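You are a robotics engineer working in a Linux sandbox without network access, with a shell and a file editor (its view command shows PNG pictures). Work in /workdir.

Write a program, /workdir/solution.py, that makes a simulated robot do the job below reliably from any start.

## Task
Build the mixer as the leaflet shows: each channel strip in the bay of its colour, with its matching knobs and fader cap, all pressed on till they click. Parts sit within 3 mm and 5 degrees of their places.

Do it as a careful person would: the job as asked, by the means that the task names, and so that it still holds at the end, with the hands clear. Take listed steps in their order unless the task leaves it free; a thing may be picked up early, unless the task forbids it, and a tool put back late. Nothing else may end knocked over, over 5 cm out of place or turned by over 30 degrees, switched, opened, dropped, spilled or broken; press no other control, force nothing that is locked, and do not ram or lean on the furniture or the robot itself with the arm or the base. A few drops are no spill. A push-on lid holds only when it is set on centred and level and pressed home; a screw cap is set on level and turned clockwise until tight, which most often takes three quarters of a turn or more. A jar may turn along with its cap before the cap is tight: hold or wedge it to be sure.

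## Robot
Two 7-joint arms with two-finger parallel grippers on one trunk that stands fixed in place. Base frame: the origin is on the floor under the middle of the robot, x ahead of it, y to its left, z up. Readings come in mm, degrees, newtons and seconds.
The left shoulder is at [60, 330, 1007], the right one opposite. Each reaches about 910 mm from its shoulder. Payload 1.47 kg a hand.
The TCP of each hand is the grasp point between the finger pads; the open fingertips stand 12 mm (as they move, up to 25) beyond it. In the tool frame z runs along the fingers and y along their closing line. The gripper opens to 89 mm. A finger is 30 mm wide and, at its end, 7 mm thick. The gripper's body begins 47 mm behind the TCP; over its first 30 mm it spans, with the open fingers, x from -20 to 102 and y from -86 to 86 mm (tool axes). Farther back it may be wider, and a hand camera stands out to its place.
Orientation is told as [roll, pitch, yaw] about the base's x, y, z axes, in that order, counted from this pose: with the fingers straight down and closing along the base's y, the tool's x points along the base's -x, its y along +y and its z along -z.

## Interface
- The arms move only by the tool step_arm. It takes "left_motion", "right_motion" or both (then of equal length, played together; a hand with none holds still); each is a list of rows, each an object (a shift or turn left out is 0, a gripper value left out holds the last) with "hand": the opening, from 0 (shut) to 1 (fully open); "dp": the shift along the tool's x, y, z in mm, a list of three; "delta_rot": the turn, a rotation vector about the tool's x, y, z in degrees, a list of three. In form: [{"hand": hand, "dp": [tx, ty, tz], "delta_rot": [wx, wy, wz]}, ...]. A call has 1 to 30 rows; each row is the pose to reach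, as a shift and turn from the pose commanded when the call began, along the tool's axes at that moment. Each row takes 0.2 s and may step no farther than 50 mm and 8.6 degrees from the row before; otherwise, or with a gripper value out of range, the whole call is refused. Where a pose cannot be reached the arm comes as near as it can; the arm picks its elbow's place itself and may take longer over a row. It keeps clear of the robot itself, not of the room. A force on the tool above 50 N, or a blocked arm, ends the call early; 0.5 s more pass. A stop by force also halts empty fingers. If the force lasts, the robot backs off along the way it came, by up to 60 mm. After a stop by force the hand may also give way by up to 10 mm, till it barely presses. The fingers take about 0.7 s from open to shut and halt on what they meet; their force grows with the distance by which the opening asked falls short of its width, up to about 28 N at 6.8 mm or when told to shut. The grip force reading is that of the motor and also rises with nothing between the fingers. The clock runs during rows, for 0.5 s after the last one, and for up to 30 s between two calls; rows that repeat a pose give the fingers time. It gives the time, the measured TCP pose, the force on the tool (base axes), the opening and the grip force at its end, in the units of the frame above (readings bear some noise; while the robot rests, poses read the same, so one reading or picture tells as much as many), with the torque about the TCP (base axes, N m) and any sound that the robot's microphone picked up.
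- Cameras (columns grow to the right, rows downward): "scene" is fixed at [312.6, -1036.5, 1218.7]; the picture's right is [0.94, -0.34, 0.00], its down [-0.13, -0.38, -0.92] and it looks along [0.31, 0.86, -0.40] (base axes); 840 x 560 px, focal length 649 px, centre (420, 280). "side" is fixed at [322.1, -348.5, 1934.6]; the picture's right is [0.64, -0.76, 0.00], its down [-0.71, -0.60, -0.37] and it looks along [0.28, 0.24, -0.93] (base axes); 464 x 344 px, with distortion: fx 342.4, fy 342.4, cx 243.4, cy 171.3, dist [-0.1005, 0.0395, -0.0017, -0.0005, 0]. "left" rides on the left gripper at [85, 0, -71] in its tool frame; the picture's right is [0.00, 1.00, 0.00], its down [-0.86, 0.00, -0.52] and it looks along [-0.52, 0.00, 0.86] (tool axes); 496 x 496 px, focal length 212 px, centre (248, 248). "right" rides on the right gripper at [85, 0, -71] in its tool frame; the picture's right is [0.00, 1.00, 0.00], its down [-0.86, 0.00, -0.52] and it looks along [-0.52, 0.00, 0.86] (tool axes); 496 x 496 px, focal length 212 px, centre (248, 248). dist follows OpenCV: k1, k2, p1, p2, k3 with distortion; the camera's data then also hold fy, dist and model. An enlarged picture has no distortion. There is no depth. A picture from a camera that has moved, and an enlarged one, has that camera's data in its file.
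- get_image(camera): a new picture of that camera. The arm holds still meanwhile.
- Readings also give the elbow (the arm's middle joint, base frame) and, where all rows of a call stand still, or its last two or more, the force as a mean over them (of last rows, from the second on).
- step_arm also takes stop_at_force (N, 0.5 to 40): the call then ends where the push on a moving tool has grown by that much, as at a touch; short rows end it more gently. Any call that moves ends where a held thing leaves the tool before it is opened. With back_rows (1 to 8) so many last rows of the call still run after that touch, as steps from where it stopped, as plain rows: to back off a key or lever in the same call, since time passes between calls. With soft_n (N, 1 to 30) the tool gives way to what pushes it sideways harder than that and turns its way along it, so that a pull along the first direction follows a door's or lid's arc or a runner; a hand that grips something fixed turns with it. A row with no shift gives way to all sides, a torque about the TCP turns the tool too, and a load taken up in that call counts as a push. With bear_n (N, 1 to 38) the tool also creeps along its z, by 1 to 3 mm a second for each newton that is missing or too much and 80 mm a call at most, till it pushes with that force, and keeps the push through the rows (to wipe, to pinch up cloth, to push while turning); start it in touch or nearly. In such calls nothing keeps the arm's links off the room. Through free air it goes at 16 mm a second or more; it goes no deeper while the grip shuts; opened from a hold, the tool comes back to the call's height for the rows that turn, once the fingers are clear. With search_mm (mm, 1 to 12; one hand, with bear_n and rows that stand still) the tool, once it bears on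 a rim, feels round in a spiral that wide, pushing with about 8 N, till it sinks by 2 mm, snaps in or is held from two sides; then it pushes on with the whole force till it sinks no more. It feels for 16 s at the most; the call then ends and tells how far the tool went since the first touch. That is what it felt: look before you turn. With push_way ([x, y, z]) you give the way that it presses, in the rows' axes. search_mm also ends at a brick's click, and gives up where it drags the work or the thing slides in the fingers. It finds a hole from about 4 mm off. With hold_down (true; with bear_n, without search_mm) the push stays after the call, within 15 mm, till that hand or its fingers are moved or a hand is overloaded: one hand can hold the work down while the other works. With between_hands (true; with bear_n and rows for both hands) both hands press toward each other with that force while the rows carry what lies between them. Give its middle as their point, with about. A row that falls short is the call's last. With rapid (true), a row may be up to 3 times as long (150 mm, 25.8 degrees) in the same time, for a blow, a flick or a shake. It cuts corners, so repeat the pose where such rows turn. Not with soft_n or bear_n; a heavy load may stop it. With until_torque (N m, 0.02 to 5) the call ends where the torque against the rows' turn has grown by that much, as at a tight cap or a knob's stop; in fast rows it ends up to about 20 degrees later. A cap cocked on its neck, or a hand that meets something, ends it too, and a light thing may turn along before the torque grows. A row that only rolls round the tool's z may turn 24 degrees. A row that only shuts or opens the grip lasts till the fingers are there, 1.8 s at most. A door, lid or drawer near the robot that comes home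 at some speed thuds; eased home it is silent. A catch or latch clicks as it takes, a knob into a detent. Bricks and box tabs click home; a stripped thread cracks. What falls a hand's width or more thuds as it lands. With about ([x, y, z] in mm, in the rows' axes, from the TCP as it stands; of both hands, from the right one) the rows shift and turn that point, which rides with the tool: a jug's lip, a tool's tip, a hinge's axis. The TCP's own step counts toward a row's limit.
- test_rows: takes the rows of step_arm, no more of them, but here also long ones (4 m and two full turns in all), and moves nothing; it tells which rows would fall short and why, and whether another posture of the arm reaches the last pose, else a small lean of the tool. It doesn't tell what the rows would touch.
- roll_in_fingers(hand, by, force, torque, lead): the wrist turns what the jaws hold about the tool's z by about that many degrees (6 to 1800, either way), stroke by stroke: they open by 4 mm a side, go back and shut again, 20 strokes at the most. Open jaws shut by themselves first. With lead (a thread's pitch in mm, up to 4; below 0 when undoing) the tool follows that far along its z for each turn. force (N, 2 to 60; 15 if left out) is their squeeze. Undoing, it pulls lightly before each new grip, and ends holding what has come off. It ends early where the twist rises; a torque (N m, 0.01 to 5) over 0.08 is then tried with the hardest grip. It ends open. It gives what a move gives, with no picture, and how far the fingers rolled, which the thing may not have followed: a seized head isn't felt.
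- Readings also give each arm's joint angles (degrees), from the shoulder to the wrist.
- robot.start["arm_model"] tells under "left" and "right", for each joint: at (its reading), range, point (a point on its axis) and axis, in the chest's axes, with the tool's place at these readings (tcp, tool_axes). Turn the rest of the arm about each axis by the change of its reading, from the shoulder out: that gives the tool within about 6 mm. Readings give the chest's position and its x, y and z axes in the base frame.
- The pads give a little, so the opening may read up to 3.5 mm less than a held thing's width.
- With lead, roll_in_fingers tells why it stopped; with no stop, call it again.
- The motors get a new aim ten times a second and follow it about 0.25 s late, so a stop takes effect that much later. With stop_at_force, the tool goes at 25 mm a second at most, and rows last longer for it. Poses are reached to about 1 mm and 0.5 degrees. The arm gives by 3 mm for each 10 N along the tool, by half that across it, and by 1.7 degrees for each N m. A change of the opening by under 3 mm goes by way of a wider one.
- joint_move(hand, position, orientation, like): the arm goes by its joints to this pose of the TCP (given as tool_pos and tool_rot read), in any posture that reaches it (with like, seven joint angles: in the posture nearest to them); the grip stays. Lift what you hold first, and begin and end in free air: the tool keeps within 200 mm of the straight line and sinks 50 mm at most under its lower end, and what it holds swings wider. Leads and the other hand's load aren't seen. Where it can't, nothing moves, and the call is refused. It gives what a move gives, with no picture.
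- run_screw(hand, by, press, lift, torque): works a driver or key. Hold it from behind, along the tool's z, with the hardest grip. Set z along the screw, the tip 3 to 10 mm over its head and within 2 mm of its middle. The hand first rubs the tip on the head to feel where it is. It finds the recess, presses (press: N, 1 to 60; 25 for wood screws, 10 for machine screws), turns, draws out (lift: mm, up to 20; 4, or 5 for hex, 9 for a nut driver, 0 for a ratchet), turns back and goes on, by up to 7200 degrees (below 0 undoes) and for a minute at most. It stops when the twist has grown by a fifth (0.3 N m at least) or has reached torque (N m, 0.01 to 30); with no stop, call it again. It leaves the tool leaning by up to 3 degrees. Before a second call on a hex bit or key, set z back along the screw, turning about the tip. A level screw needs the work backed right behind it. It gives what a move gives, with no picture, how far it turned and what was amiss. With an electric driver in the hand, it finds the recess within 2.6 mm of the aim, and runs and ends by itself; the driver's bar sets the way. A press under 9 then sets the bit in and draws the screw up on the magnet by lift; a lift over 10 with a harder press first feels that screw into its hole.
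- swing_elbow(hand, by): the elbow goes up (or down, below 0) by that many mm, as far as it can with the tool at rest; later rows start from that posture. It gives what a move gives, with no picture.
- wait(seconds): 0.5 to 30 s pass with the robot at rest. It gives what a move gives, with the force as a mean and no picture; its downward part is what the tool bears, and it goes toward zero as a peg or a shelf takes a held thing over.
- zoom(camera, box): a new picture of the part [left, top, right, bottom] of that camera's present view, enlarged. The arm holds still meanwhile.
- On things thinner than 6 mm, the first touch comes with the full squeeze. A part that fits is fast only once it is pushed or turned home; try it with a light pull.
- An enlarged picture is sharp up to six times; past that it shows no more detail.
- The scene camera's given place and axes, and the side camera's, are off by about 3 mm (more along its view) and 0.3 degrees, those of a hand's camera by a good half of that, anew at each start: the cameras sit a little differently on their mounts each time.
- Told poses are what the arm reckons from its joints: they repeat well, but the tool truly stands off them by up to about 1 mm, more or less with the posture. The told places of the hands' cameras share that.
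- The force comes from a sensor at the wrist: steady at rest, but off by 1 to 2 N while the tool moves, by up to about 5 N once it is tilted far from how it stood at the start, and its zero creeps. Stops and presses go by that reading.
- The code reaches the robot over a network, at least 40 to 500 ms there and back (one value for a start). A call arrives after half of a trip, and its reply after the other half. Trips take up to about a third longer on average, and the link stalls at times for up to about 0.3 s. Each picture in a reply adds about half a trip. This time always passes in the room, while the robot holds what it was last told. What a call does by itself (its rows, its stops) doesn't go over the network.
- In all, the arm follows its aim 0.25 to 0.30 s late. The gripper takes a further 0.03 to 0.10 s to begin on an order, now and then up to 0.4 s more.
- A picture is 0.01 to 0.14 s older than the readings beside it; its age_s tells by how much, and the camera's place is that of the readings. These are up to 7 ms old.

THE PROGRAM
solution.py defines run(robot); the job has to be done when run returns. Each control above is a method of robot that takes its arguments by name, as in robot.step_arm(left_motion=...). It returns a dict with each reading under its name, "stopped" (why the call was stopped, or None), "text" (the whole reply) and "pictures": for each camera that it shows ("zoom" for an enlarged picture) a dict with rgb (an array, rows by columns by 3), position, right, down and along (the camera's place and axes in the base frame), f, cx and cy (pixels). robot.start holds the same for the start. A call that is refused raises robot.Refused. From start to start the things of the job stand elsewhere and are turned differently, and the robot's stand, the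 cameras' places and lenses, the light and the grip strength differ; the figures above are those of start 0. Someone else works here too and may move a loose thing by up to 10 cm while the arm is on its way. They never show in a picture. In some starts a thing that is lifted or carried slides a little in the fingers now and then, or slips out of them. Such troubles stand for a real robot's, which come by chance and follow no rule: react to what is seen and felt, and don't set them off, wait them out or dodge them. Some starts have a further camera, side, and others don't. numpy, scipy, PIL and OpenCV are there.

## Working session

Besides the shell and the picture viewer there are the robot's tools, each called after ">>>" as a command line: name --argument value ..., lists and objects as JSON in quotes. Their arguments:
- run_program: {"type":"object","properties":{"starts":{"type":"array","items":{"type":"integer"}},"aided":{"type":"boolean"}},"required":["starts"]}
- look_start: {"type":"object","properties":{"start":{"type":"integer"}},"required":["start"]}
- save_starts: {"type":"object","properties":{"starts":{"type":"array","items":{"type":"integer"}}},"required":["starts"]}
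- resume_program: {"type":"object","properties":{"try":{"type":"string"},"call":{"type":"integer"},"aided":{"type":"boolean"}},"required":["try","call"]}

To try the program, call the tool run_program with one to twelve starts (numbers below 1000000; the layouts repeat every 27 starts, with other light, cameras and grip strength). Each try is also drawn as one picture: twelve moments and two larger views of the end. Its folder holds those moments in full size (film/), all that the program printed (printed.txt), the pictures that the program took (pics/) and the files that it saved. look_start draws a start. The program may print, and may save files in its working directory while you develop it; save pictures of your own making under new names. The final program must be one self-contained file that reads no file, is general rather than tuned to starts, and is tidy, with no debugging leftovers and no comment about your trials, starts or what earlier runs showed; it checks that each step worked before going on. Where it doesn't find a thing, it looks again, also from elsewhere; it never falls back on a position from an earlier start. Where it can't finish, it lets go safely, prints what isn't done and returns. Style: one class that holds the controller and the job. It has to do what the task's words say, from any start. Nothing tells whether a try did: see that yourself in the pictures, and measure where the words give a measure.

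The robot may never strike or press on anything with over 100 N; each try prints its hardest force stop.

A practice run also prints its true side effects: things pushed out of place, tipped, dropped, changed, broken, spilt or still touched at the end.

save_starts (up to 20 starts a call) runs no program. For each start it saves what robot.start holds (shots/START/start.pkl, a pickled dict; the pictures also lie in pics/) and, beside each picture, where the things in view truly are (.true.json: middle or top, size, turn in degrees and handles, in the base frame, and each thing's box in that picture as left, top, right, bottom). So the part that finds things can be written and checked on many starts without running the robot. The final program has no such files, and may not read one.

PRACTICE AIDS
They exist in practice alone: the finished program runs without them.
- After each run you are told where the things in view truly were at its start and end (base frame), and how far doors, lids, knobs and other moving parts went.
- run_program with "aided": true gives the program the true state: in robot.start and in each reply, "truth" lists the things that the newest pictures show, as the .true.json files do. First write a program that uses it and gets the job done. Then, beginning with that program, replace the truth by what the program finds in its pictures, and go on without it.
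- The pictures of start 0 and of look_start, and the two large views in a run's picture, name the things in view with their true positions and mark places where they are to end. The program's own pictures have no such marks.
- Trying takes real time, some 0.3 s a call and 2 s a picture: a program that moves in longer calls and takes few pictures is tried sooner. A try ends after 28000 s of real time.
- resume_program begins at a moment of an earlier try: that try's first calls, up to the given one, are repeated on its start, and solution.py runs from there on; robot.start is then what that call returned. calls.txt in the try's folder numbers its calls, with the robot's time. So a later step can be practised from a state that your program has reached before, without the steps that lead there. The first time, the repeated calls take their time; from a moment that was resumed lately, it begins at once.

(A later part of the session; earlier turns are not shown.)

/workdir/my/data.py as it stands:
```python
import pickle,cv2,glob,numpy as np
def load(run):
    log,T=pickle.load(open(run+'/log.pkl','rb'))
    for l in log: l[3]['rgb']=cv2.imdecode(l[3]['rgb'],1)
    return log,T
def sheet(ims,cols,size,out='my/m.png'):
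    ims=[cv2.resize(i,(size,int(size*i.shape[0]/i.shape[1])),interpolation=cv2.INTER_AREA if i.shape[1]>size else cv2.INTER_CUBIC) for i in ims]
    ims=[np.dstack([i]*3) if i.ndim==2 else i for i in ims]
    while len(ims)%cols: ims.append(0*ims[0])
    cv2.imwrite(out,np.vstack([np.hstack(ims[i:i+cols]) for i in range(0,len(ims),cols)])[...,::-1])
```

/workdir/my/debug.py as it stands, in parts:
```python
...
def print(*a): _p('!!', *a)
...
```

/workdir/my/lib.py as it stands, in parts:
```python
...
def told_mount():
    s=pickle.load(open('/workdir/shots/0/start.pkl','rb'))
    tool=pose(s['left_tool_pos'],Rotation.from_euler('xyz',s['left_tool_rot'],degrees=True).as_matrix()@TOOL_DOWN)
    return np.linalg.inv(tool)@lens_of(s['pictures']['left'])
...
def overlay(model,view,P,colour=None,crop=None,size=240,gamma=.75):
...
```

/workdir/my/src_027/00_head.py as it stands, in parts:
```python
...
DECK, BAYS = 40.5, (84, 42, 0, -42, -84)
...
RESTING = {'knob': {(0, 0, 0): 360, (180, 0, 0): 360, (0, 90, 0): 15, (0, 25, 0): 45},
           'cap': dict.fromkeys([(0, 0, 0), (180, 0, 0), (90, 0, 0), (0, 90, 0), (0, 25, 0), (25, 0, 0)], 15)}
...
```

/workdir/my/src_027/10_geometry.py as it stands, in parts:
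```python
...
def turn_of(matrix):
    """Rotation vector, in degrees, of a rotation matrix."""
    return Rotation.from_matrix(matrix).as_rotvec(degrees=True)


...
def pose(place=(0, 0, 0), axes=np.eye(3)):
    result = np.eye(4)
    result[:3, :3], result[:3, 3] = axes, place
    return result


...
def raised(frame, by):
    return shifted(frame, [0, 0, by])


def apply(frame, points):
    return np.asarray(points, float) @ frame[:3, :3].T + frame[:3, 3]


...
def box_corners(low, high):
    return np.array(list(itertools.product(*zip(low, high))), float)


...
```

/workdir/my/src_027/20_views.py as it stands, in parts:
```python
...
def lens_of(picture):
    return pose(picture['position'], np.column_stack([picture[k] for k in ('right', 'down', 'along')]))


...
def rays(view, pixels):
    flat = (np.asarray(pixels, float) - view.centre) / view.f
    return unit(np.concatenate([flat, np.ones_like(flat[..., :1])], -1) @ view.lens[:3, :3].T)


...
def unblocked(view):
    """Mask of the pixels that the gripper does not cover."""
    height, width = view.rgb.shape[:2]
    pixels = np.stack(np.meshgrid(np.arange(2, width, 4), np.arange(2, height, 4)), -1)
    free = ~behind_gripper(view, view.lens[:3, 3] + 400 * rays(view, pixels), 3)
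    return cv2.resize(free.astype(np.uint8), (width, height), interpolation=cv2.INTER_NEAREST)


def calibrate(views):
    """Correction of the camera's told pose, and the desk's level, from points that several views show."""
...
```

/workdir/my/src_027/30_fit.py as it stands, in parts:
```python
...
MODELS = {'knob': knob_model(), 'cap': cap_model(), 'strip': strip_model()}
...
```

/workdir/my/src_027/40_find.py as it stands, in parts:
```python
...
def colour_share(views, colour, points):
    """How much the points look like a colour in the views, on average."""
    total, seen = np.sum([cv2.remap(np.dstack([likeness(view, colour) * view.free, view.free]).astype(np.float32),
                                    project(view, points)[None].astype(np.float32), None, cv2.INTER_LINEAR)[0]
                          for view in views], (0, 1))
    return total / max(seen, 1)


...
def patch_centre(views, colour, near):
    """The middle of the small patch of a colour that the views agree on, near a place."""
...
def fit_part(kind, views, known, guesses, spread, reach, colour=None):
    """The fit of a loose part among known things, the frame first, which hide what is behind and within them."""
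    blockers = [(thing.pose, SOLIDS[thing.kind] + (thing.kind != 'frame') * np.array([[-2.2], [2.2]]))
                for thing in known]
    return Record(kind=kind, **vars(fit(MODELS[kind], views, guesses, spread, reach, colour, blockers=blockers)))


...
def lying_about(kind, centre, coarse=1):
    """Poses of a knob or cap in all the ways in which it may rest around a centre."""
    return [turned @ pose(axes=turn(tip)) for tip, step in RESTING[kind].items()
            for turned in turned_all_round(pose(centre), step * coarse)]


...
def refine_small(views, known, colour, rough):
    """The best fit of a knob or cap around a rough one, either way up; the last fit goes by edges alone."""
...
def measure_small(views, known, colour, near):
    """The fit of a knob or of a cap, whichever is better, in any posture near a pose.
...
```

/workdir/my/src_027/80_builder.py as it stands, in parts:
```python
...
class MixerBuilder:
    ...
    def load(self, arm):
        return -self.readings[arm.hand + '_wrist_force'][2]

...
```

```bash
cd /workdir; cat src/40_find.py; cat src/00_head.py
```

```text
# ---------------------------------------------------------------- finding things

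def find_frame(views, empty):
    """The frame's pose, guessed from patches that look like its labels, or None."""
    labels = [blob for colour in HUES for blob in blobs(views, colour, DECK + 19, (5, 16), (28, 46))]
    guesses = [pose(blob.place, yawed(blob.yaw % 180 - 90)) @ pose([-96.75, -side, -19])
               for blob in labels for side in BAYS]
    if not guesses:
        return None
    found = fit(frame_model(empty), views, guesses, [5, 5, 3, 0.3, 0.3, 6], 7)
    return found if found.quality > 0.45 else None


def colour_share(views, colour, points):
    """How much the points look like a colour in the views, on average."""
    total, seen = np.sum([cv2.remap(np.dstack([likeness(view, colour) * view.free, view.free]).astype(np.float32),
                                    project(view, points)[None].astype(np.float32), None, cv2.INTER_LINEAR)[0]
                          for view in views], (0, 1))
    return total / max(seen, 1)


def read_labels(views, frame):
    """The colour of each bay."""
    table = [[colour_share(views, colour, apply(frame, [(96.75, side + y, 19) for y in (-12, -6, 0, 6, 12)]))
              for colour in COLOURS] for side in BAYS]
    return [COLOURS[k] for k in linear_sum_assignment(table, maximize=True)[1]]


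def patch_centre(views, colour, near):
    """The middle of the small patch of a colour that the views agree on, near a place."""
    across = np.arange(-30, 31, 1.5)
    offsets = np.stack(np.meshgrid(across, across, np.arange(-6, 13, 2)), -1).reshape(-1, 3)
    scores = []
    for view in views:
        scale, image = view.f / np.linalg.norm(near - view.lens[:3, 3]), likeness(view, colour).astype(np.float32)
        image = cv2.GaussianBlur(image, (0, 0), 6 * scale) - cv2.GaussianBlur(image, (0, 0), 12 * scale)
        scores.append(sample_image(image, project(view, near + offsets)[:, None])[:, 0].clip(0))
    return near + offsets[np.argmax(np.prod(scores, 0) * np.exp(-np.sum(offsets ** 2, 1) / 30 ** 2))]


def best_of(fits):
    return max(fits, key=lambda found: found.score)


def turned_all_round(frame, step):
    return [frame @ pose(axes=yawed(angle)) for angle in range(0, 360, step)]


def scattered(frame, by):
    return [shifted(frame, (x, y, 0)) for x, y in itertools.product((-by, 0, by), repeat=2)]


def fit_part(kind, views, known, guesses, spread, reach, colour=None):
    """The fit of a loose part among known things, the frame first, which hide what is behind and within them."""
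    blockers = [(thing.pose, SOLIDS[thing.kind] + (thing.kind != 'frame') * np.array([[-2.2], [2.2]]))
                for thing in known]
    return Record(kind=kind, **vars(fit(MODELS[kind], views, guesses, spread, reach, colour, blockers=blockers)))


def measure_strip(views, known, colour, near):
    """The fit of a strip that stands, leans or lies about along the x of a pose."""
    match = functools.partial(fit_part, 'strip', views, known, colour=colour)
    level = pose(near[:3, 3], yawed(bearing(near[:3, 0])))
    tips = [(0, -8, 0), (0, 8, 0), *((roll, 0, 0) for roll in (-85, -50, -20, 0, 20, 50, 85))]
    shifts = list(itertools.product((-8, 8), (-8, 0, 8), (-5, 5)))
    fits = [match([level @ pose(shift, yawed(yaw) @ turn(tip)) for shift in shifts], [15, 15, 10, 15, 15, 15], 14)
            for tip in tips for yaw in (0, 180)]
    return match([scattered(turned, 2) for turned in turned_all_round(best_of(fits).pose, 180)], [4] * 6, 4)


def lying_about(kind, centre, coarse=1):
    """Poses of a knob or cap in all the ways in which it may rest around a centre."""
    return [turned @ pose(axes=turn(tip)) for tip, step in RESTING[kind].items()
            for turned in turned_all_round(pose(centre), step * coarse)]


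def lying_at(kind, frame, places):
    """Poses of a knob or cap in all the ways in which it may rest at places: on the mixer, the desk or a tray."""
    poses = np.array(lying_about(kind, (0, 0, 0), 2))
    poses[:, 2, 3] -= apply_each(poses, solid_points(kind, 5))[..., 2].min(1)
    result = []
    for place in places:
        x, y, _ = apply(np.linalg.inv(frame), place)
        levels = [frame[2, 3] + 4 + 15 * (x > 90)] if -85 < x < 120 and abs(y) < 120 else [0, TRAY]
        result += [shifted(resting, (*place[:2], level)) for level in levels for resting in poses]
    return result


def perched_at(kind, frame, places):
    """For each shaft or lever at the places: the poses of a knob or cap that sits on its top, level or cocked."""
    tops = [frame @ pose((x, side, 15)) for *_, x, _ in LEAFLET[2:] for side in BAYS]
    return [[top @ pose(axes=turn(yawed(way) @ [0, tip, 0])) @ pose((0, 0, TOPS[kind] - depth))
             for way, tip, depth in itertools.product(range(0, 360, 30), (8, 20, 32), (0, 4))]
            for top in tops if np.linalg.norm((places - top[:3, 3])[:, :2], axis=1).min() < 8]


def refine_small(views, known, colour, rough):
    """The best fit of a knob or cap around a rough one, either way up; the last fit goes by edges alone."""
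    match, spread = functools.partial(fit_part, rough.kind, views, known), [3, 3, 3, 25, 25, 25]
    better = match([rough.pose, *lying_about(rough.kind, rough.pose[:3, 3])], spread, 4, colour)
    flips = [match(better.pose @ pose(axes=turn([flip, 0, 0])), spread, 3, colour) for flip in (0, 180)]
    return best_of(match(turned_all_round(flip.pose, 10 if flip.kind == 'knob' else 360), [1, 1, 1, 8, 8, 15], 1)
                   for flip in flips)


def scan_small(views, known, colour, kind, places):
    """The best fit of a knob or cap that rests at any of many places."""
    batches = [lying_at(kind, known[0].pose, places[k:k + 5]) for k in range(0, len(places), 5)]
    fits = [fit_part(kind, views, known, guesses, [4, 4, 3, 12, 12, 15], 4, colour)
            for guesses in batches + perched_at(kind, known[0].pose, places)]
    fits.sort(key=lambda found: -found.score)
    return best_of(refine_small(views, known, colour, rough) for rough in fits[:5])


def measure_small(views, known, colour, near):
    """The fit of a knob or of a cap, whichever is better, in any posture near a pose.

    Its colour, if that sets it off, leads to the part; if the fit is poor, the ground around is scanned."""
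    centre = patch_centre(views, colour, near[:3, 3]) if colour else near[:3, 3]
    fits = []
    for kind in RESTING:
        guesses = [lying_about(kind, centre + (0, 0, rise)) for rise in (-4, 1)]
        rough = fit_part(kind, views, known, guesses, [5, 5, 6, 25, 25, 25], 6, colour)
        fits.append(refine_small(views, known, colour, rough))
    if best_of(fits).score < 16:
        across = range(-7, 8, 7) if colour else range(-21, 22, 7)
        places = [centre + (x, y, 0) for x, y in itertools.product(across, repeat=2)]
        fits += [scan_small(views, known, colour, kind, places) for kind in RESTING]
    return best_of(fits)


def pointed(view, knob, widest):
    """A knob's pose, turned by up to widest so that its x lies along its pointer: a line unlike both of its sides."""
    image = cv2.GaussianBlur(cv2.cvtColor(view.rgb.astype(np.float32) / 255, cv2.COLOR_RGB2Lab), (0, 0), 1.0)
    turns = np.array([knob @ pose(axes=yawed(angle)) for angle in np.arange(-widest, widest, 0.5)])
    across, aside, along = np.meshgrid([-0.85, -0.45, 0.45, 0.85], np.arange(-0.8, 0.81, 0.1),
                                       np.arange(1.8, 6.3, 0.2), indexing='ij')
    lines = np.stack([along, across + aside, np.full_like(along, 8.7)], -1)
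    samples = sample_image(image, project(view, apply_each(turns, lines.reshape(-1, 3))))
    a, b, c, d = np.moveaxis(samples.reshape(len(turns), *lines.shape), 1, 0)
    ridge = np.sqrt(np.clip((a - b) * (d - c), 0, None).sum(-1)).mean(-1)
    return turns[ridge.max(1).argmax()]


def measure_held(view, part, expected):
    """The fit of a part in the fingers, where it may have slid a little; a knob may have turned, a strip tipped."""
    match, axes = functools.partial(fit, MODELS[part.kind], [view]), view.tool[:3, :3]
    colour = part.colour if part.kind == 'strip' else None
    guesses = [shifted(expected, axes @ (x, y, 0)) for x in (-4, -2, 0, 2, 4) for y in (-2, 0, 2)]
    steady = match(guesses, [3, 3, 2, 0.7, 0.7, 2], 3, colour)
    if part.kind == 'knob':
        steady.pose = pointed(view, steady.pose, 45)
    if part.kind != 'strip':
        return steady
    guesses = [pose(expected[:3, 3] + axes @ (x, 0, z), turn(axes[:, 1] * angle) @ expected[:3, :3])
               for x, z, angle in itertools.product((-8, -4, 0, 4, 8), (-4, 0, 4, 8), range(-20, 21, 10))]
    tipped = match(guesses, [4, 3, 4, 2, 8, 2], 4, colour, axes)
    return tipped if tipped.score > steady.score + 3 else steady


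def covers(thing, place, margin=0):
    """Whether a place lies within a thing's outline, seen from above."""
    corners = apply(thing.pose, np.vstack([box_corners(*box) for box in SOLIDS[thing.kind]]))
    return cv2.pointPolygonTest(cv2.convexHull(corners[:, :2].astype(np.float32)), place[:2].tolist(), True) > -margin


def rests_in(part, seat, pointing):
    """Whether a part sits in a seat, though not yet down in it; if pointing, a knob's pointer has to be right too."""
    own = np.linalg.inv(seat) @ part.pose
    along = {'strip': own[0, 0], 'cap': abs(own[0, 0]), 'knob': not pointing or abs(bearing(own[:3, 0])) < 4}[part.kind]
    return np.linalg.norm(own[:2, 3]) < 3.5 and own[2, 3] < TOPS[part.kind] + 2 and min(own[2, 2], along) > 0.97


def without_parts(view, parts):
    """The view with the pixels of known things masked out."""
    free = view.free.copy()
    for part in parts:
        corners = apply(part.pose, np.vstack([box_corners(low - 2, high + 2) for low, high in SOLIDS[part.kind]]))
        if np.all(apply(np.linalg.inv(view.lens), corners)[:, 2] > 50):
            cv2.fillConvexPoly(free, cv2.convexHull(project(view, corners).astype(np.int32)), 0)
    return Record(**{**vars(view), 'free': free})


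def surface_mask(view):
    """Pixels that show the desk's wood or a tray's grey mat."""
    hue, saturation, value = hsv_of(cv2.GaussianBlur(view.rgb, (0, 0), 0.8))
    value /= np.median(value[view.free > 0])
    wood = (hue > 0) & (hue < 38) & (saturation < 0.6) & (saturation * value < 0.9) & (value > 0.35)
    grey = (saturation < 0.25) & (value > 0.5) & (value < 1.8)
    either = cv2.morphologyEx((wood | grey).astype(np.uint8), cv2.MORPH_CLOSE, disc(1))
    return cv2.morphologyEx(either | 1 - view.free, cv2.MORPH_OPEN, disc(5)) > 0


def warmth(view):
    """How much warmer in colour each pixel is than the picture's usual one."""
    red, _, blue = cv2.split(cv2.GaussianBlur(view.rgb.astype(np.float32), (0, 0), 0.8) + 10)
    level = np.log(red / blue)
    return np.clip(level - np.median(level[view.free > 0]), -0.4, 0.4)


def depth_within(size, angle, offsets):
    """How far inside a turned rectangle lie places that are given from its middle."""
    return np.min(np.divide(size, 2) - np.abs(offsets @ yawed(angle)[:2, :2]), -1)


def map_trays(views):
    """The map cells of the trays: rectangles of their sizes with a warm rim around a cool mat."""
    total, seen = votes(views, map(warmth, views), TRAY)
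    trays, places = np.zeros(MAP_SHAPE, bool), place_of(*np.indices(MAP_SHAPE))
    for size in TRAY_SIZES:
        warm, matches = total / np.maximum(seen, 1) * ~trays, []
        for angle in np.arange(-30, 30.1, 1.5):
            depth = depth_within(size, angle, places[:191, :191] - places[95, 95])
            rim, mat = (depth > 0) & (depth < 6), (depth > 8) & (depth < 20)
            contrast = cv2.filter2D(warm, -1, rim / rim.sum() - mat / mat.sum(), borderType=cv2.BORDER_CONSTANT)
            matches.append((contrast.max(), angle, np.unravel_index(contrast.argmax(), MAP_SHAPE)))
        contrast, angle, cell = max(matches)
        if contrast > 0.15:
            trays |= depth_within(size, angle, places - places[cell]) > 0
    return trays


def stamped(heights, parts):
    """A height map with parts set into it."""
    heights = heights.copy()
    for part in parts:
        points = apply(part.pose, solid_points(part.kind, 1.4))
        np.maximum.at(heights, cell_of(points), points[:, 2].astype(np.float32))
    return heights


def keep_out(frame):
    """Heights of the leaflet that leans behind the frame, and of walls around the work area."""
    x, y = np.moveaxis(place_of(*np.indices(MAP_SHAPE)), -1, 0)
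    behind, aside = x - frame[0, 3], y - frame[1, 3]
    leaflet = np.clip(2.7 * (behind - 150), 0, 300) * (np.abs(aside) < 290)
    return np.where((behind > 260) | (np.abs(y) > 840), 300, leaflet).astype(np.float32)


def map_clutter(views, parts, front):
    """Heights of the trays and of what stands on the desk: space is free where views look through it."""
    views = [without_parts(view, parts) for view in views]
    surfaces = [surface_mask(view) for view in views]
    heights, standing = np.zeros(MAP_SHAPE, np.float32), np.ones(MAP_SHAPE, bool)
    standing[:cell_of([front, 0])[0]] = False
    for height in range(12, 72, 6):
        through, seen = votes(views, surfaces, height)
        standing &= (through < np.minimum(1.5, 0.4 * seen)) & (seen > 1.5)
        heights[standing] = height + 4
    heights = cv2.morphologyEx(heights, cv2.MORPH_OPEN, disc(2))
    shaded = cv2.dilate(stamped(np.zeros_like(heights), parts), disc(24 / CELL)) > 0
    count, labels = cv2.connectedComponents((heights > 0).astype(np.uint8))
    for label in range(1, count):
        if shaded[labels == label].mean() > 0.8:
            heights[labels == label] = 0
    heights = cv2.morphologyEx(heights, cv2.MORPH_CLOSE, disc(10))
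    return cv2.dilate(np.maximum(heights, np.float32(TRAY) * map_trays(views)), disc(1))
"""Builds the modular mixer: strips into their bays, then rear knobs, front knobs and fader caps.

Lengths are in mm and angles in degrees. Poses are 4 x 4 matrices along the base's axes, with z
counted from the desk's top. A part's x points to the mixer's rear when it is in its seat.
"""
import functools
import itertools
import re
from types import SimpleNamespace as Record

import cv2
import numpy as np
from scipy.optimize import least_squares, linear_sum_assignment
from scipy.spatial.transform import Rotation

# The robot.
SIDES = {'left': 1, 'right': -1}
FULL_OPENING = 88.8
WRIST_BACK, WRIST_ASIDE, WRIST_REACH = 247.0, 76.0, 648.0
POSTURE_WEIGHTS = np.array([0, 0, 1 / 60, 0, 1 / 130, 0, 1 / 150])
TOOL_DOWN = np.diag([-1.0, 1.0, -1.0])
LOOK_TILT = 31.0

# Ways for a move by the joints: their greatest change in a stage, and how far the path is bowed up.
ROUTES = ((360, 0), (100, 10), (50, 0), (35, 15), (25, 45))

# The desk: its rough height, its trays, the grid of its maps, and camera places, headings and tilts that cover it.
DESK, TRAY, TRAY_SIZES = 760.0, 8.0, ((172, 252), (190, 320))
CELL, MAP_CORNER, MAP_SHAPE = 2.0, np.array([350.0, -850.0]), (400, 850)
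SURVEY = {'right': [((640, -560, 300), 0, 31), ((800, -450, 300), -10, 31), ((560, -440, 300), 40, 50),
                    ((640, -330, 300), 0, 31), ((660, -280, 320), -40, 15), ((780, -240, 300), 10, 31),
                    ((640, -90, 300), 20, 31)],
          'left': [((640, 480, 320), 0, 31), ((560, 380, 300), -40, 50), ((660, 250, 320), 0, 31),
                   ((680, 250, 320), 40, 15), ((700, 20, 320), -20, 31)]}

# The kit. Colours are given by their range of hue and least saturation, solids by the corners of boxes.
HUES = {'red': (-12, 10, 0.42), 'yellow': (33, 62, 0.42), 'green': (95, 155, 0.2), 'blue': (208, 235, 0.3)}
COLOURS = (*HUES, 'white')
DECK, BAYS = 40.5, (84, 42, 0, -42, -84)
SOLIDS = {kind: np.array(boxes, float) for kind, boxes in {
    'knob': [((-8, -4, -8.5), (8, 4, 8.5)), ((-4, -8, -8.5), (4, 8, 8.5))],
    'cap': [((-12, -7, -6.5), (12, 7, 6.5))],
    'strip': [((-80, -20.6, 17), (80, 20.6, 20)), ((-72.5, -17, -17), (57.3, 17, 17)),
              ((55, -3, 20), (61, 3, 33)), ((18, -3, 20), (24, 3, 33)), ((-44, -1.5, 20), (-35.5, 1.5, 32))],
    'frame': [((-85, -120, -DECK), (120, 120, 2)), ((90, -108, 0), (120, 108, 20))]}.items()}
RESTING = {'knob': {(0, 0, 0): 360, (180, 0, 0): 360, (0, 90, 0): 15, (0, 25, 0): 45},
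           'cap': dict.fromkeys([(0, 0, 0), (180, 0, 0), (90, 0, 0), (0, 90, 0), (0, 25, 0), (25, 0, 0)], 15)}
TOPS = {'knob': 8.5, 'cap': 6.5, 'strip': 20.0}
BODIES = {'knob': ((0, 0, 0), (8, 8, 8.5)), 'cap': ((0, 0, 0), (12, 7, 6.5)),
          'strip': ((-7, 0, 1.5), (80, 20.6, 18.5))}

# The leaflet's steps: name and kind of the parts, their colours, and their x and z in the frame.
LEAFLET = [('strip', 'strip', ('green', 'yellow', 'red'), 7.9, -16.0),
           ('strip', 'strip', ('white', 'blue'), 7.9, -16.0),
           ('rear knob', 'knob', COLOURS, 65.9, 14.0),
           ('front knob', 'knob', COLOURS, 28.9, 14.0),
           ('fader cap', 'cap', COLOURS, -32.0, 14.0)]

# Pressing home with the fingertips: their opening, and for each push how far ahead on the part, and its force.
PUSHES = {'strip': (22, ((-10, 8), (-45, 14), (30, 14))),
          'knob': (0, ((-2, 8), (-2, 14), (0, 18))),
          'cap': (0, ((-2.5, 14), (-5, 18), (0, 22)))}

# Planning: the height from which a strip is let into its bay, and costs.
STRIP_DROP = 16.0
REGRIP, BARRED = 5.0, 30.0

# Seconds after which nothing new is begun.
TIME_LIMIT = 2400
```

```bash
cd /workdir/my; cat > t64.py <<'E'
from lib import *
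import json
from PIL import Image
MOUNT=told_mount()
def pics(run):
    out=[]
    for f in glob.glob(f'/workdir/runs/{run}/pics/*.json'):
        n,cam=os.path.basename(f)[:-5].split('_')
        if cam in('scene','side') or n=='000': continue
        out.append((int(n),cam,f))
    return sorted(out)
def view(f,corr=np.eye(4),desk=760.,opening=88.8):
    p=json.load(open(f)); rgb=np.array(Image.open(f[:-5]+'.png').convert('RGB'))
    lens=lens_of(p); 
    u,_,vt=np.linalg.svd(lens[:3,:3]); lens[:3,:3]=u@vt
    v=Record(rgb=rgb,f=p['f'],centre=np.array([p['cx'],p['cy']])-.5,tool=raised(lens@np.linalg.inv(MOUNT),-desk),lens=raised(lens@corr,-desk),opening=opening)
    v.free=unblocked(v); return v
def target(v,z=14):
    r=rays(v,np.array(v.rgb.shape[1::-1])/2.); return v.lens[:3,3]+r*(z-v.lens[2,3])/r[2]
if __name__=='__main__':
    P=pics('027_start536')
    for n,cam,f in P:
        v=view(f)
        if n<330 or n>860: print(n,cam,v.lens[:3,3].round(),target(v).round(),v.f)
E
python t64.py
```

```text
7 right [ 644. -560.  301.] [ 642. -561.   14.] 212.0
10 right [ 804. -450.  301.] [ 802. -452.   14.] 212.0
14 right [ 564. -439.  302.] [ 639. -376.   14.] 212.0
18 right [ 644. -331.  301.] [ 643. -331.   14.] 212.0
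22 right [ 663. -282.  320.] [ 594. -225.   14.] 212.0
25 right [ 784. -239.  300.] [ 782. -240.   14.] 212.0
29 right [644. -90. 300.] [643. -90.  14.] 212.0
36 left [641. 479. 320.] [638. 479.  14.] 212.0
39 left [561. 379. 301.] [634. 316.  14.] 212.0
44 left [662. 249. 320.] [659. 248.  14.] 212.0
47 left [682. 249. 320.] [613. 192.  14.] 212.0
51 left [700.  19. 320.] [699.  19.  14.] 212.0
55 zoom [589. 124. 289.] [680. 213.  14.] 597.5
59 zoom [627. 320. 289.] [679. 206.  14.] 597.5
63 zoom [665. 364. 289.] [713. 482.  14.] 604.4
66 zoom [621. 558. 289.] [716. 474.  14.] 597.5
70 zoom [505. -50. 289.] [621.   3.  14.] 597.5
74 zoom [607. 121. 289.] [618.  -4.  14.] 597.5
78 zoom [528. 288. 289.] [588. 401.  14.] 597.5
81 zoom [503. 486. 289.] [590. 394.  14.] 604.4
85 zoom [596. 181. 288.] [679. 279.  14.] 597.5
89 zoom [614. 381. 289.] [677. 271.  14.] 597.5
95 zoom [ 541. -521.  240.] [ 630. -435.   14.] 1251.9
98 zoom [ 578. -326.  240.] [ 628. -437.   14.] 1251.9
102 zoom [ 501. -433.  240.] [ 572. -332.   14.] 1251.9
105 zoom [ 501. -233.  240.] [ 573. -334.   14.] 1251.9
109 zoom [ 732. -391.  240.] [ 797. -285.   14.] 1251.9
112 zoom [ 720. -191.  240.] [ 797. -286.   14.] 1251.9
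116 zoom [ 550. -310.  240.] [ 594. -195.   14.] 1251.9
119 zoom [ 501. -117.  240.] [ 595. -196.   14.] 1251.9
123 zoom [ 673. -396.  241.] [ 737. -291.   14.] 1251.9
126 zoom [ 661. -197.  240.] [ 738. -292.   14.] 1251.9
130 zoom [ 706. -534.  240.] [ 793. -445.   14.] 1251.9
133 zoom [ 738. -336.  240.] [ 792. -446.   14.] 1251.9
137 zoom [ 611. -234.  241.] [ 643. -114.   14.] 1251.9
140 zoom [542. -46. 240.] [ 643. -115.   14.] 1251.9
144 zoom [ 699. -324.  240.] [ 752. -211.   14.] 1251.9
147 zoom [ 665. -126.  240.] [ 753. -213.   14.] 1251.9
151 zoom [ 710. -581.  240.] [ 802. -497.   14.] 1251.9
154 zoom [ 754. -386.  240.] [ 802. -499.   14.] 1251.9
157 zoom [ 626. -450.  240.] [ 701. -350.   14.] 1251.9
161 zoom [ 633. -250.  240.] [ 700. -353.   14.] 1251.9
164 zoom [ 586. -662.  241.] [ 691. -595.   14.] 1251.9
167 zoom [ 664. -478.  240.] [ 690. -597.   14.] 1251.9
171 zoom [ 602. -610.  240.] [ 700. -535.   14.] 1251.9
174 zoom [ 664. -420.  240.] [ 701. -535.   14.] 1251.9
177 zoom [ 510. -397.  241.] [ 575. -292.   14.] 1251.9
181 zoom [ 497. -198.  241.] [ 574. -293.   14.] 1251.9
188 zoom [ 594. -553.  240.] [ 686. -470.   14.] 1251.9
192 zoom [ 639. -359.  240.] [ 687. -471.   14.] 1251.9
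198 zoom [511. 194. 239.] [589. 289.  14.] 1251.9
201 zoom [527. 394. 240.] [589. 289.  14.] 1251.9
205 zoom [827. 165. 239.] [905. 259.  14.] 1251.9
208 zoom [843. 363. 239.] [905. 259.  14.] 1251.9
214 right [ 643. -522.  301.] [ 642. -521.   14.] 212.0
217 right [ 790. -443.  301.] [ 788. -444.   14.] 212.0
220 right [ 573. -455.  302.] [ 648. -393.   14.] 212.0
223 right [ 683. -358.  302.] [ 682. -358.   14.] 212.0
227 right [ 622. -248.  321.] [ 552. -192.   14.] 212.0
230 right [ 758. -203.  302.] [ 756. -203.   14.] 212.0
233 right [ 627. -125.  302.] [ 627. -125.   14.] 212.0
236 zoom [ 650. -559.  240.] [ 741. -474.   14.] 1251.9
240 zoom [ 692. -364.  241.] [ 740. -475.   14.] 1251.9
246 zoom [616.   3. 195.] [616.   1.  14.] 392.4
257 zoom [506. -49. 287.] [621.   4.  14.] 597.5
260 zoom [607. 123. 288.] [617.  -2.  14.] 597.5
267 zoom [642. -36. 192.] [632. -10.  14.] 395.3
277 zoom [824. -50. 224.] [803. -49.  14.] 265.6
294 zoom [751. 466. 190.] [712. 484.  14.] 395.3
309 zoom [532. -35. 282.] [643.  21.  14.] 604.4
312 zoom [626. 142. 282.] [642.  20.  14.] 597.5
319 zoom [643.  35. 196.] [644.  23.  14.] 398.3
866 zoom [773. -49. 220.] [766. -49.  14.] 510.5
867 zoom [773. -49. 220.] [748. -50.  14.] 1251.9
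888 zoom [674. -99. 173.] [ 645. -112.   14.] 1251.9
896 zoom [792. -92. 215.] [763. -91.  14.] 505.6
897 zoom [792. -92. 215.] [738. -91.  14.] 1251.9
909 zoom [ 733. -342.  182.] [ 699. -350.   14.] 1251.9
918 zoom [ 791. -135.  215.] [ 763. -133.   14.] 505.6
919 zoom [ 791. -135.  215.] [ 738. -133.   14.] 1251.9
931 right [ 629. -556.  301.] [ 628. -555.   14.] 212.0
934 right [ 822. -474.  301.] [ 820. -474.   14.] 212.0
937 right [ 585. -486.  302.] [ 660. -424.   14.] 212.0
940 right [ 599. -305.  301.] [ 597. -305.   14.] 212.0
943 right [ 706. -253.  321.] [ 636. -195.   14.] 212.0
946 right [ 773. -264.  301.] [ 772. -264.   14.] 212.0
949 right [657. -72. 302.] [655. -73.  14.] 212.0
954 left [643. 459. 320.] [643. 459.  14.] 212.0
957 left [594. 383. 300.] [668. 321.  14.] 212.0
960 left [621. 218. 320.] [620. 217.  14.] 212.0
963 left [649. 226. 320.] [582. 168.  14.] 212.0
966 left [681.  -9. 320.] [679.  -9.  14.] 212.0
971 right [ 599. -597.  302.] [ 599. -598.   14.] 212.0
974 right [ 851. -415.  302.] [ 850. -416.   14.] 212.0
977 right [ 591. -484.  302.] [ 667. -422.   14.] 212.0
981 right [ 691. -291.  302.] [ 689. -290.   14.] 212.0
984 right [ 642. -331.  321.] [ 574. -275.   14.] 212.0
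987 right [ 767. -191.  302.] [ 765. -192.   14.] 212.0
990 right [629. -65. 301.] [627. -65.  14.] 212.0
995 left [681. 526. 320.] [679. 526.  14.] 212.0
999 left [548. 338. 300.] [623. 275.  14.] 212.0
1002 left [656. 299. 320.] [655. 299.  14.] 212.0
1005 left [700. 221. 320.] [634. 163.  14.] 212.0
1008 left [652. -23. 320.] [650. -22.  14.] 212.0
```

```bash
cd /workdir/my; cat > t65.py <<'E'
from t64 import *
P={n:f for n,c,f in pics('027_start536')}
ims=[]
fr=Record(kind='frame',pose=pose((782,-50,DECK)))
for a,b in ((177,181),(188,192),(236,240)):
    V=[view(P[a]),view(P[b])]
    near=pose((target(V[0])+target(V[1]))/2-[7,0,0])
    t=time.time(); centre=patch_centre(V,'white',near[:3,3])
    for kind in RESTING:
        guesses = [lying_about(kind, centre + (0, 0, rise)) for rise in (-4, 1)]
        rough = fit_part(kind, V, [fr], guesses, [5, 5, 6, 25, 25, 25], 6, 'white')
        f=refine_small(V,[fr],'white',rough); print(a,kind,f.pose[:3,3],f.pose[2,:3],round(f.score,1),round(f.quality,2))
    ims.append(np.vstack([cv2.resize(v.rgb,(330,330)) for v in V]))
Image.fromarray(np.hstack(ims)).save('o536.png')
E
python t65.py
```

```text
177 knob [ 570.07 -292.75    7.11] [-0.01  0.    1.  ] 29.0 0.85
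177 cap [ 570.27 -292.91    5.02] [-1.   -0.07  0.07] 1.8 0.44
188 knob [ 681.85 -473.35   19.23] [-0.84  0.48 -0.25] 2.4 0.47
188 cap [ 680.68 -469.53   17.48] [-0.97  0.02 -0.26] 9.5 0.66
236 knob [ 733.44 -473.54   15.19] [-0.   -0.02  1.  ] 27.7 0.82
236 cap [ 733.58 -473.96   12.06] [-1.   -0.    0.08] 0.8 0.42
```

View /workdir/my/o536.png

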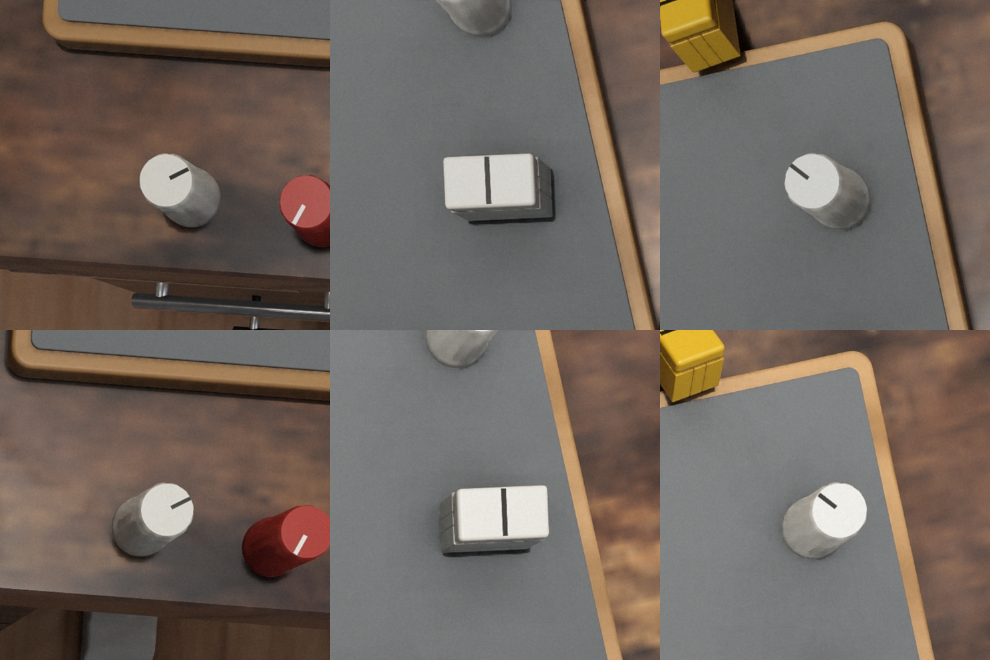

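```bash
cd /workdir/my; cat > t65.py <<'E'
from t64 import *
run='027_start536'
PP=pics(run); P={n:f for n,c,f in PP}
C={}
for h,rng in (('right',(1,30)),('left',(31,52))):
    C[h]=calibrate([view(f) for n,c,f in PP if c==h and rng[0]<n<rng[1]]); print(h,C[h][0][:3,3],turn_of(C[h][0][:3,:3]),C[h][1])
def cv(n,h): return view(P[n],C[h][0],760+C[h][1])
if __name__=='__main__':
  ims=[]
  fr=Record(kind='frame',pose=pose((782,-50,DECK)))
  for a,b,h in ((177,181,'right'),(188,192,'right'),(198,201,'left'),(205,208,'left'),(236,240,'right')):
    V=[cv(a,h),cv(b,h)]
    near=pose((target(V[0])+target(V[1]))/2)
    t=time.time(); centre=patch_centre(V,'white',near[:3,3]); print(a,near[:3,3],centre)
    for kind in RESTING:
        guesses = [lying_about(kind, centre + (0, 0, rise)) for rise in (-4, 1)]
        rough = fit_part(kind, V, [fr], guesses, [5, 5, 6, 25, 25, 25], 6, 'white')
        f=refine_small(V,[fr],'white',rough); print('  ',kind,f.pose[:3,3],f.pose[2,:3],round(f.score,1),round(f.quality,2))
    f=measure_small(V,[fr],'white',near); print('  ->',f.kind,f.pose[:3,3],f.pose[2,:3],round(f.score,1),round(f.quality,2),colour_share(V,'white',apply(f.pose, box_corners((-3, -3, -3), (3, 3, 3)))),time.time()-t)
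    ims.append(np.vstack([overlay(MODELS[f.kind],v,f.pose,None,None,280) for v in V]))
  Image.fromarray(np.hstack(ims)).save('o536.png')
E
python t65.py; cat ../src/30_fit.py
```

```text
right [-0.79  0.67 -1.87] [-0.03  0.07 -0.05] 0.6703101046333586
left [-0.45 -0.34 -2.78] [ 0.19  0.01 -0.02] -0.09410523922912262
177 [ 574.1  -291.64   14.  ] [ 569.6  -293.14   14.  ]
   knob [ 569.26 -292.27    8.25] [-0.01  0.01  1.  ] 29.6 0.86
   cap [ 569.53 -292.13    5.55] [-1.   -0.04  0.08] 2.5 0.46
  -> knob [ 569.26 -292.27    8.25] [-0.01  0.01  1.  ] 29.6 0.86 0.64045084 3.2621421813964844
188 [ 686.13 -470.03   14.  ] [ 681.63 -470.03   14.  ]
   knob [ 681.02 -470.89   12.16] [ 0.22 -0.2   0.95] 0.7 0.41
   cap [ 681.4  -468.88   14.71] [-0.02  0.27  0.96] 10.0 0.6
  -> cap [ 681.4  -468.88   14.71] [-0.02  0.27  0.96] 10.0 0.6 0.7160573 7.067802667617798
198 [590.89 289.54  14.  ] [610.39 270.04  10.  ]
   knob [608.03 269.42  13.35] [-0.33 -0.89 -0.31] 2.9 0.48
   cap [610.69 269.52  14.9 ] [-0.28 -0.06 -0.96] 0.0 0.4
  -> knob [608.03 269.42  13.35] [-0.33 -0.89 -0.31] 2.9 0.48 0.61061084 6.231271505355835
205 [907.03 259.34  14.  ] [887.53 259.34  26.  ]
   knob [887.54 261.95  30.98] [-0.98 -0.15  0.09] -4.7 0.3
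   cap [888.93 259.19  27.13] [-1.   -0.06 -0.04] -5.7 0.28
  -> knob [881.14 263.21  15.96] [-0.59 -0.8   0.12] -3.1 0.31 0.6681021 6.108225584030151
236 [ 740.03 -474.1    14.  ] [ 732.53 -474.1    24.  ]
   knob [ 732.8  -472.8    16.43] [ 0.   -0.02  1.  ] 29.4 0.85
   cap [ 732.75 -473.11   14.71] [-0.99  0.1   0.07] -0.1 0.4
  -> knob [ 732.8  -472.8    16.43] [ 0.   -0.02  1.  ] 29.4 0.85 0.6069611 2.6944334506988525


# ---------------------------------------------------------------- models made of edges

def line(start, end, first, second, count, weight=1.0, inner=0.4):
    """Samples of a straight edge between two faces: point, direction, both normals, two weights.

    weight counts where the edge is an outline, inner where both of its faces are seen."""
    start, end = np.array(start, float), np.array(end, float)
    steps = (np.arange(count) + 0.5) / count
    return [(*(start + t * (end - start)), *unit(end - start), *first, *second, weight, inner) for t in steps]


def rectangle(low, high, z, counts, up=1, flat=False, **weights):
    """A level rectangle: the rim of a box's top or bottom, or if flat a marking on it."""
    corners = [(low[0], low[1], z), (high[0], low[1], z), (high[0], high[1], z), (low[0], high[1], z)]
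    sides = [(0, -1, 0), (1, 0, 0), (0, 1, 0), (-1, 0, 0)]
    return [sample for k in range(4) for sample in
            line(corners[k], corners[(k + 1) % 4], (0, 0, up), (0, 0, up) if flat else sides[k],
                 counts[k % 2], **weights)]


def uprights(low, high, count):
    """The four upright edges of a box."""
    return [sample for (x, a), (y, b) in itertools.product(((low[0], -1), (high[0], 1)), ((low[1], -1), (high[1], 1)))
            for sample in line((x, y, low[2]), (x, y, high[2]), (a, 0, 0), (0, b, 0), count)]


def slope(around, rise):
    """Normal of a round face, at an angle around its axis and an angle above the level."""
    return yawed(around) @ turn([0, -rise, 0])[:, 0]


def ring(radius, z, below, above, **weights):
    return [sample for around in range(0, 360, 15) for sample in
            line(yawed(around) @ (radius, -1, z), yawed(around) @ (radius, 1, z),
                 slope(around, below), slope(around, above), 1, **weights)]


def flank(low, high, count):
    """Outline samples of a cone's side, from one (radius, height) to another."""
    rise = bearing([high[1] - low[1], low[0] - high[0]])
    return [sample for around in range(0, 360, 15) for sample in
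            line(yawed(around) @ (low[0], 0, low[1]), yawed(around) @ (high[0], 0, high[1]),
                 slope(around - 7.5, rise), slope(around + 7.5, rise), count, inner=0)]


def make_model(samples, boxes=()):
    table = np.array(samples, float)
    return Record(points=table[:, :3], directions=table[:, 3:6], first=table[:, 6:9], second=table[:, 9:12],
                  outline=table[:, 12], inner=table[:, 13], boxes=[np.array(box, float) for box in boxes])


def knob_model():
    return make_model(ring(3.2, -8.5, -90, -90) + ring(8.45, -8.5, -90, 0) + flank((7.95, -4), (7.5, 7.7), 5)
                      + ring(7.5, 7.7, 2, 50, inner=0) + ring(7.03, 8.6, 50, 90, inner=0.8)
                      + rectangle((1.5, -0.65), (6.5, 0.65), 8.7, (5, 0), flat=True, inner=1.2))


def cap_model():
    body = (-11.95, -6.95, -6.5), (11.95, 6.95, 3.5)
    return make_model(rectangle(*body, -6.5, (8, 5), up=-1) + uprights(*body, 4)
                      + rectangle((-11.5, -6.5), (11.5, 6.5), 6.35, (8, 5), inner=0.6)
                      + rectangle((-0.65, -5.8), (0.65, 5.8), 6.5, (0, 5), flat=True, inner=1.2)
                      + rectangle((-4.5, -1.8), (4.5, 1.8), -6.5, (4, 2), up=-1, flat=True, inner=0.6))


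def fader_scale(x, y, z):
    """The slot and the ticks on a plate whose top has its middle at x, y, z."""
    samples = rectangle((x - 64.2, y - 1.7), (x - 5, y + 1.7), z, (8, 1), flat=True, inner=1)
    for tick, aside in itertools.product(x - 6.65 - 8 * np.arange(8), (y - 9, y + 9)):
        samples += rectangle((tick - 0.48, aside - 3), (tick + 0.48, aside + 3), z, (0, 1), flat=True, inner=0.6)
    return samples


def strip_model():
    plate, body = ((-80, -20.6, 17), (80, 20.6, 20)), ((-72.5, -17, -17), (57.3, 17, 17))
    return make_model(rectangle(*plate, 20, (20, 8), inner=0.7) + rectangle(*plate, 17, (20, 8), up=-1, inner=0.2)
                      + rectangle((-71.7, -16.2), (56.5, 16.2), -16.2, (12, 6), up=-1, weight=0.6, inner=0.2)
                      + uprights((-72.5, -17, -14), (57.3, 17, 15), 5) + fader_scale(0, 0, 20), [plate, body])


def frame_model(empty):
    """The bays' labels, the rims of the empty bays and the plates in the others."""
    samples = []
    for side, is_empty in zip(BAYS, empty):
        samples += rectangle((91.95, side - 18.7), (101.35, side + 18.7), 18.8, (2, 5), flat=True, inner=1)
        if is_empty:
            samples += rectangle((-65.7, side - 17.65), (65.7, side + 17.65), 0, (10, 4), flat=True, inner=1)
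        else:
            samples += rectangle((-72.1, side - 20.45), (87.9, side + 20.45), 4, (10, 4), flat=True, inner=1)
            samples += fader_scale(7.9, side, 4)
    return make_model(samples)


MODELS = {'knob': knob_model(), 'cap': cap_model(), 'strip': strip_model()}


# ---------------------------------------------------------------- fitting

def edge_image(view, colour):
    """Edge strength by direction (two layers, at double angle) and likeness to a colour."""
    level = cv2.GaussianBlur(np.log(view.rgb.astype(np.float32) + 20), (0, 0), 1.0)
    across, down = (cv2.Sobel(level, -1, *order) / 8 for order in ((1, 0), (0, 1)))
    return np.dstack([np.sum(across ** 2 - down ** 2, 2), np.sum(2 * across * down, 2),
                      likeness(view, colour)]).astype(np.float32)


def sample_image(image, pixels):
    pixels = pixels.astype(np.float32)
    return np.concatenate([cv2.remap(image, pixels[k:k + 30000], None, cv2.INTER_LINEAR,
                                     borderMode=cv2.BORDER_REPLICATE) for k in range(0, len(pixels), 30000)])


def match_edges(model, poses, view, image, reach, coloured, blockers):
    """For each pose and sample: its lever, the direction across it, its weight, and the best edge near it."""
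    axes, eye = poses[:, :3, :3].transpose(0, 2, 1), view.lens[:3, 3]
    levers = model.points @ axes
    points = levers + poses[:, None, :3, 3]
    own_eye = np.einsum('kij,kj->ki', axes, eye - poses[:, :3, 3])[:, None]
    facing = [np.sum(unit(own_eye - model.points) * normal, -1) for normal in (model.first, model.second)]
    outline = (facing[0] > 0) ^ (facing[1] > 0)
    weights = np.where(outline, model.outline, model.inner * np.clip(np.minimum(*facing) / 0.3, 0, 1))
    pixels = project(view, points)
    weights *= np.all((pixels > 3) & (pixels < np.array(image.shape[1::-1]) - 4), -1)
    weights *= ~hidden(own_eye, model.points, [(low + 1, high - 1) for low, high in model.boxes])
    across = unit(np.cross(points - eye, model.directions @ axes))
    across *= np.where(np.sum(across * ((model.first + model.second) @ axes), -1) < 0, -1, 1)[..., None]
    shown = np.nonzero(weights)
    covered = behind_gripper(view, points[shown], 0.7)
    for frame, boxes in blockers:
        covered |= hidden(apply(np.linalg.inv(frame), eye), apply(np.linalg.inv(frame), points[shown]), boxes)
    weights[shown] *= ~covered
    shown = np.nonzero(weights)
    offsets, strengths = np.zeros((2, *weights.shape))
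    if len(shown[0]):
        per_mm = project(view, points[shown] + across[shown]) - pixels[shown]
        scale = np.median(np.linalg.norm(per_mm, axis=1))
        step = np.clip(reach * scale / 10, 0.7, 2.5) / scale
        gap = int(np.ceil(2.5 / scale / step))
        steps = step * np.arange(-int(reach / step) - gap, int(reach / step) + gap + 1)
        profile = sample_image(image, pixels[shown][:, None] + steps[:, None] * per_mm[:, None])
        along = project(view, points[shown] + (model.directions @ axes)[shown]) - pixels[shown]
        double = 2 * np.arctan2(along[:, 1:], along[:, :1]).astype(np.float32)
        energy = np.maximum(-profile[..., 0] * np.cos(double) - profile[..., 1] * np.sin(double), 1e-9)
        before, middle, after = (energy[:, gap + k:len(steps) - gap + k] for k in (-1, 0, 1))
        strength = middle / (np.hypot(profile[..., 0], profile[..., 1])[:, gap:-gap] + 0.0005)
        strength *= (middle >= before) & (middle >= after)
        if coloured:
            fall = np.clip(2 * (profile[:, :-2 * gap, 2] - profile[:, 2 * gap:, 2]), 0, 1)
            strength = np.where(outline[shown][:, None], np.sqrt(strength) * (0.4 + 0.6 * fall), strength)
        best = np.arange(len(strength)), np.argmax(strength / (1 + (steps[gap:-gap] / reach) ** 2), 1)
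        a, b, c = (np.sqrt(values[best]) for values in (before, middle, after))
        offsets[shown] = steps[gap:-gap][best[1]] + step * np.clip((c - a) / (4 * b - 2 * a - 2 * c + 1e-9), -0.5, 0.5)
        strengths[shown] = strength[best]
    return levers, across, weights, offsets, strengths


def fit(model, views, guesses, spread, reach, colour=None, axes=np.eye(3), blockers=()):
    """The pose, near one of the guesses, at which a model's edges lie best on the pictures' edges.

    spread tells how far the guesses may be off, along and about the axes. Returns the pose with
    its quality (the share of the edges that were found) and score (found less missing)."""
    images = [edge_image(view, colour) for view in views]
    guesses = np.array(guesses).reshape(-1, 4, 4)
    poses = guesses.copy()
    both = np.kron(np.eye(2), axes)
    prior = both @ np.diag(np.append(spread[:3], np.radians(spread[3:])) ** -2.0) @ both.T
    pixel = np.median([np.linalg.norm(view.lens[:3, 3] - poses[0, :3, 3]) / view.f for view in views])
    reaches = np.maximum([*np.geomspace(reach, 0.9, 7), 0.8, 0.8], 2 * pixel)
    for done, reach in enumerate(reaches, 1):
        matches = [match_edges(model, poses, view, image, reach, colour, blockers)
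                   for view, image in zip(views, images)]
        levers, across, weights, offsets, strengths = (np.concatenate(part, 1) for part in zip(*matches))
        found = weights * strengths / (1 + (2 * offsets / reach) ** 2)
        scores = np.sum(found - 0.4 * weights, 1)
        if done == len(reaches):
            best = scores.argmax()
            return Record(pose=poses[best], score=scores[best] / len(views),
                          quality=found[best].sum() / max(weights[best].sum(), 10))
        trust = found / (1 + (2 * offsets / reach) ** 2) / (0.5 * reach) ** 2
        rows = np.concatenate([across, np.cross(levers, across)], -1)
        drift = np.hstack([poses[:, :3, 3] - guesses[:, :3, 3],
                           np.radians(turn_of(poses[:, :3, :3] @ guesses[:, :3, :3].transpose(0, 2, 1)))])
        weighted = (rows * trust[..., None]).transpose(0, 2, 1)
        change = np.linalg.solve(weighted @ rows + prior, weighted @ offsets[..., None] - prior @ drift[..., None])
        poses[:, :3, 3] += change[:, :3, 0]
        poses[:, :3, :3] = turn(np.degrees(change[:, 3:, 0])) @ poses[:, :3, :3]
        if done > 1:
            keep = np.argsort(-scores)[:max(6, len(poses) // 3)]
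            poses, guesses = poses[keep], guesses[keep]
```

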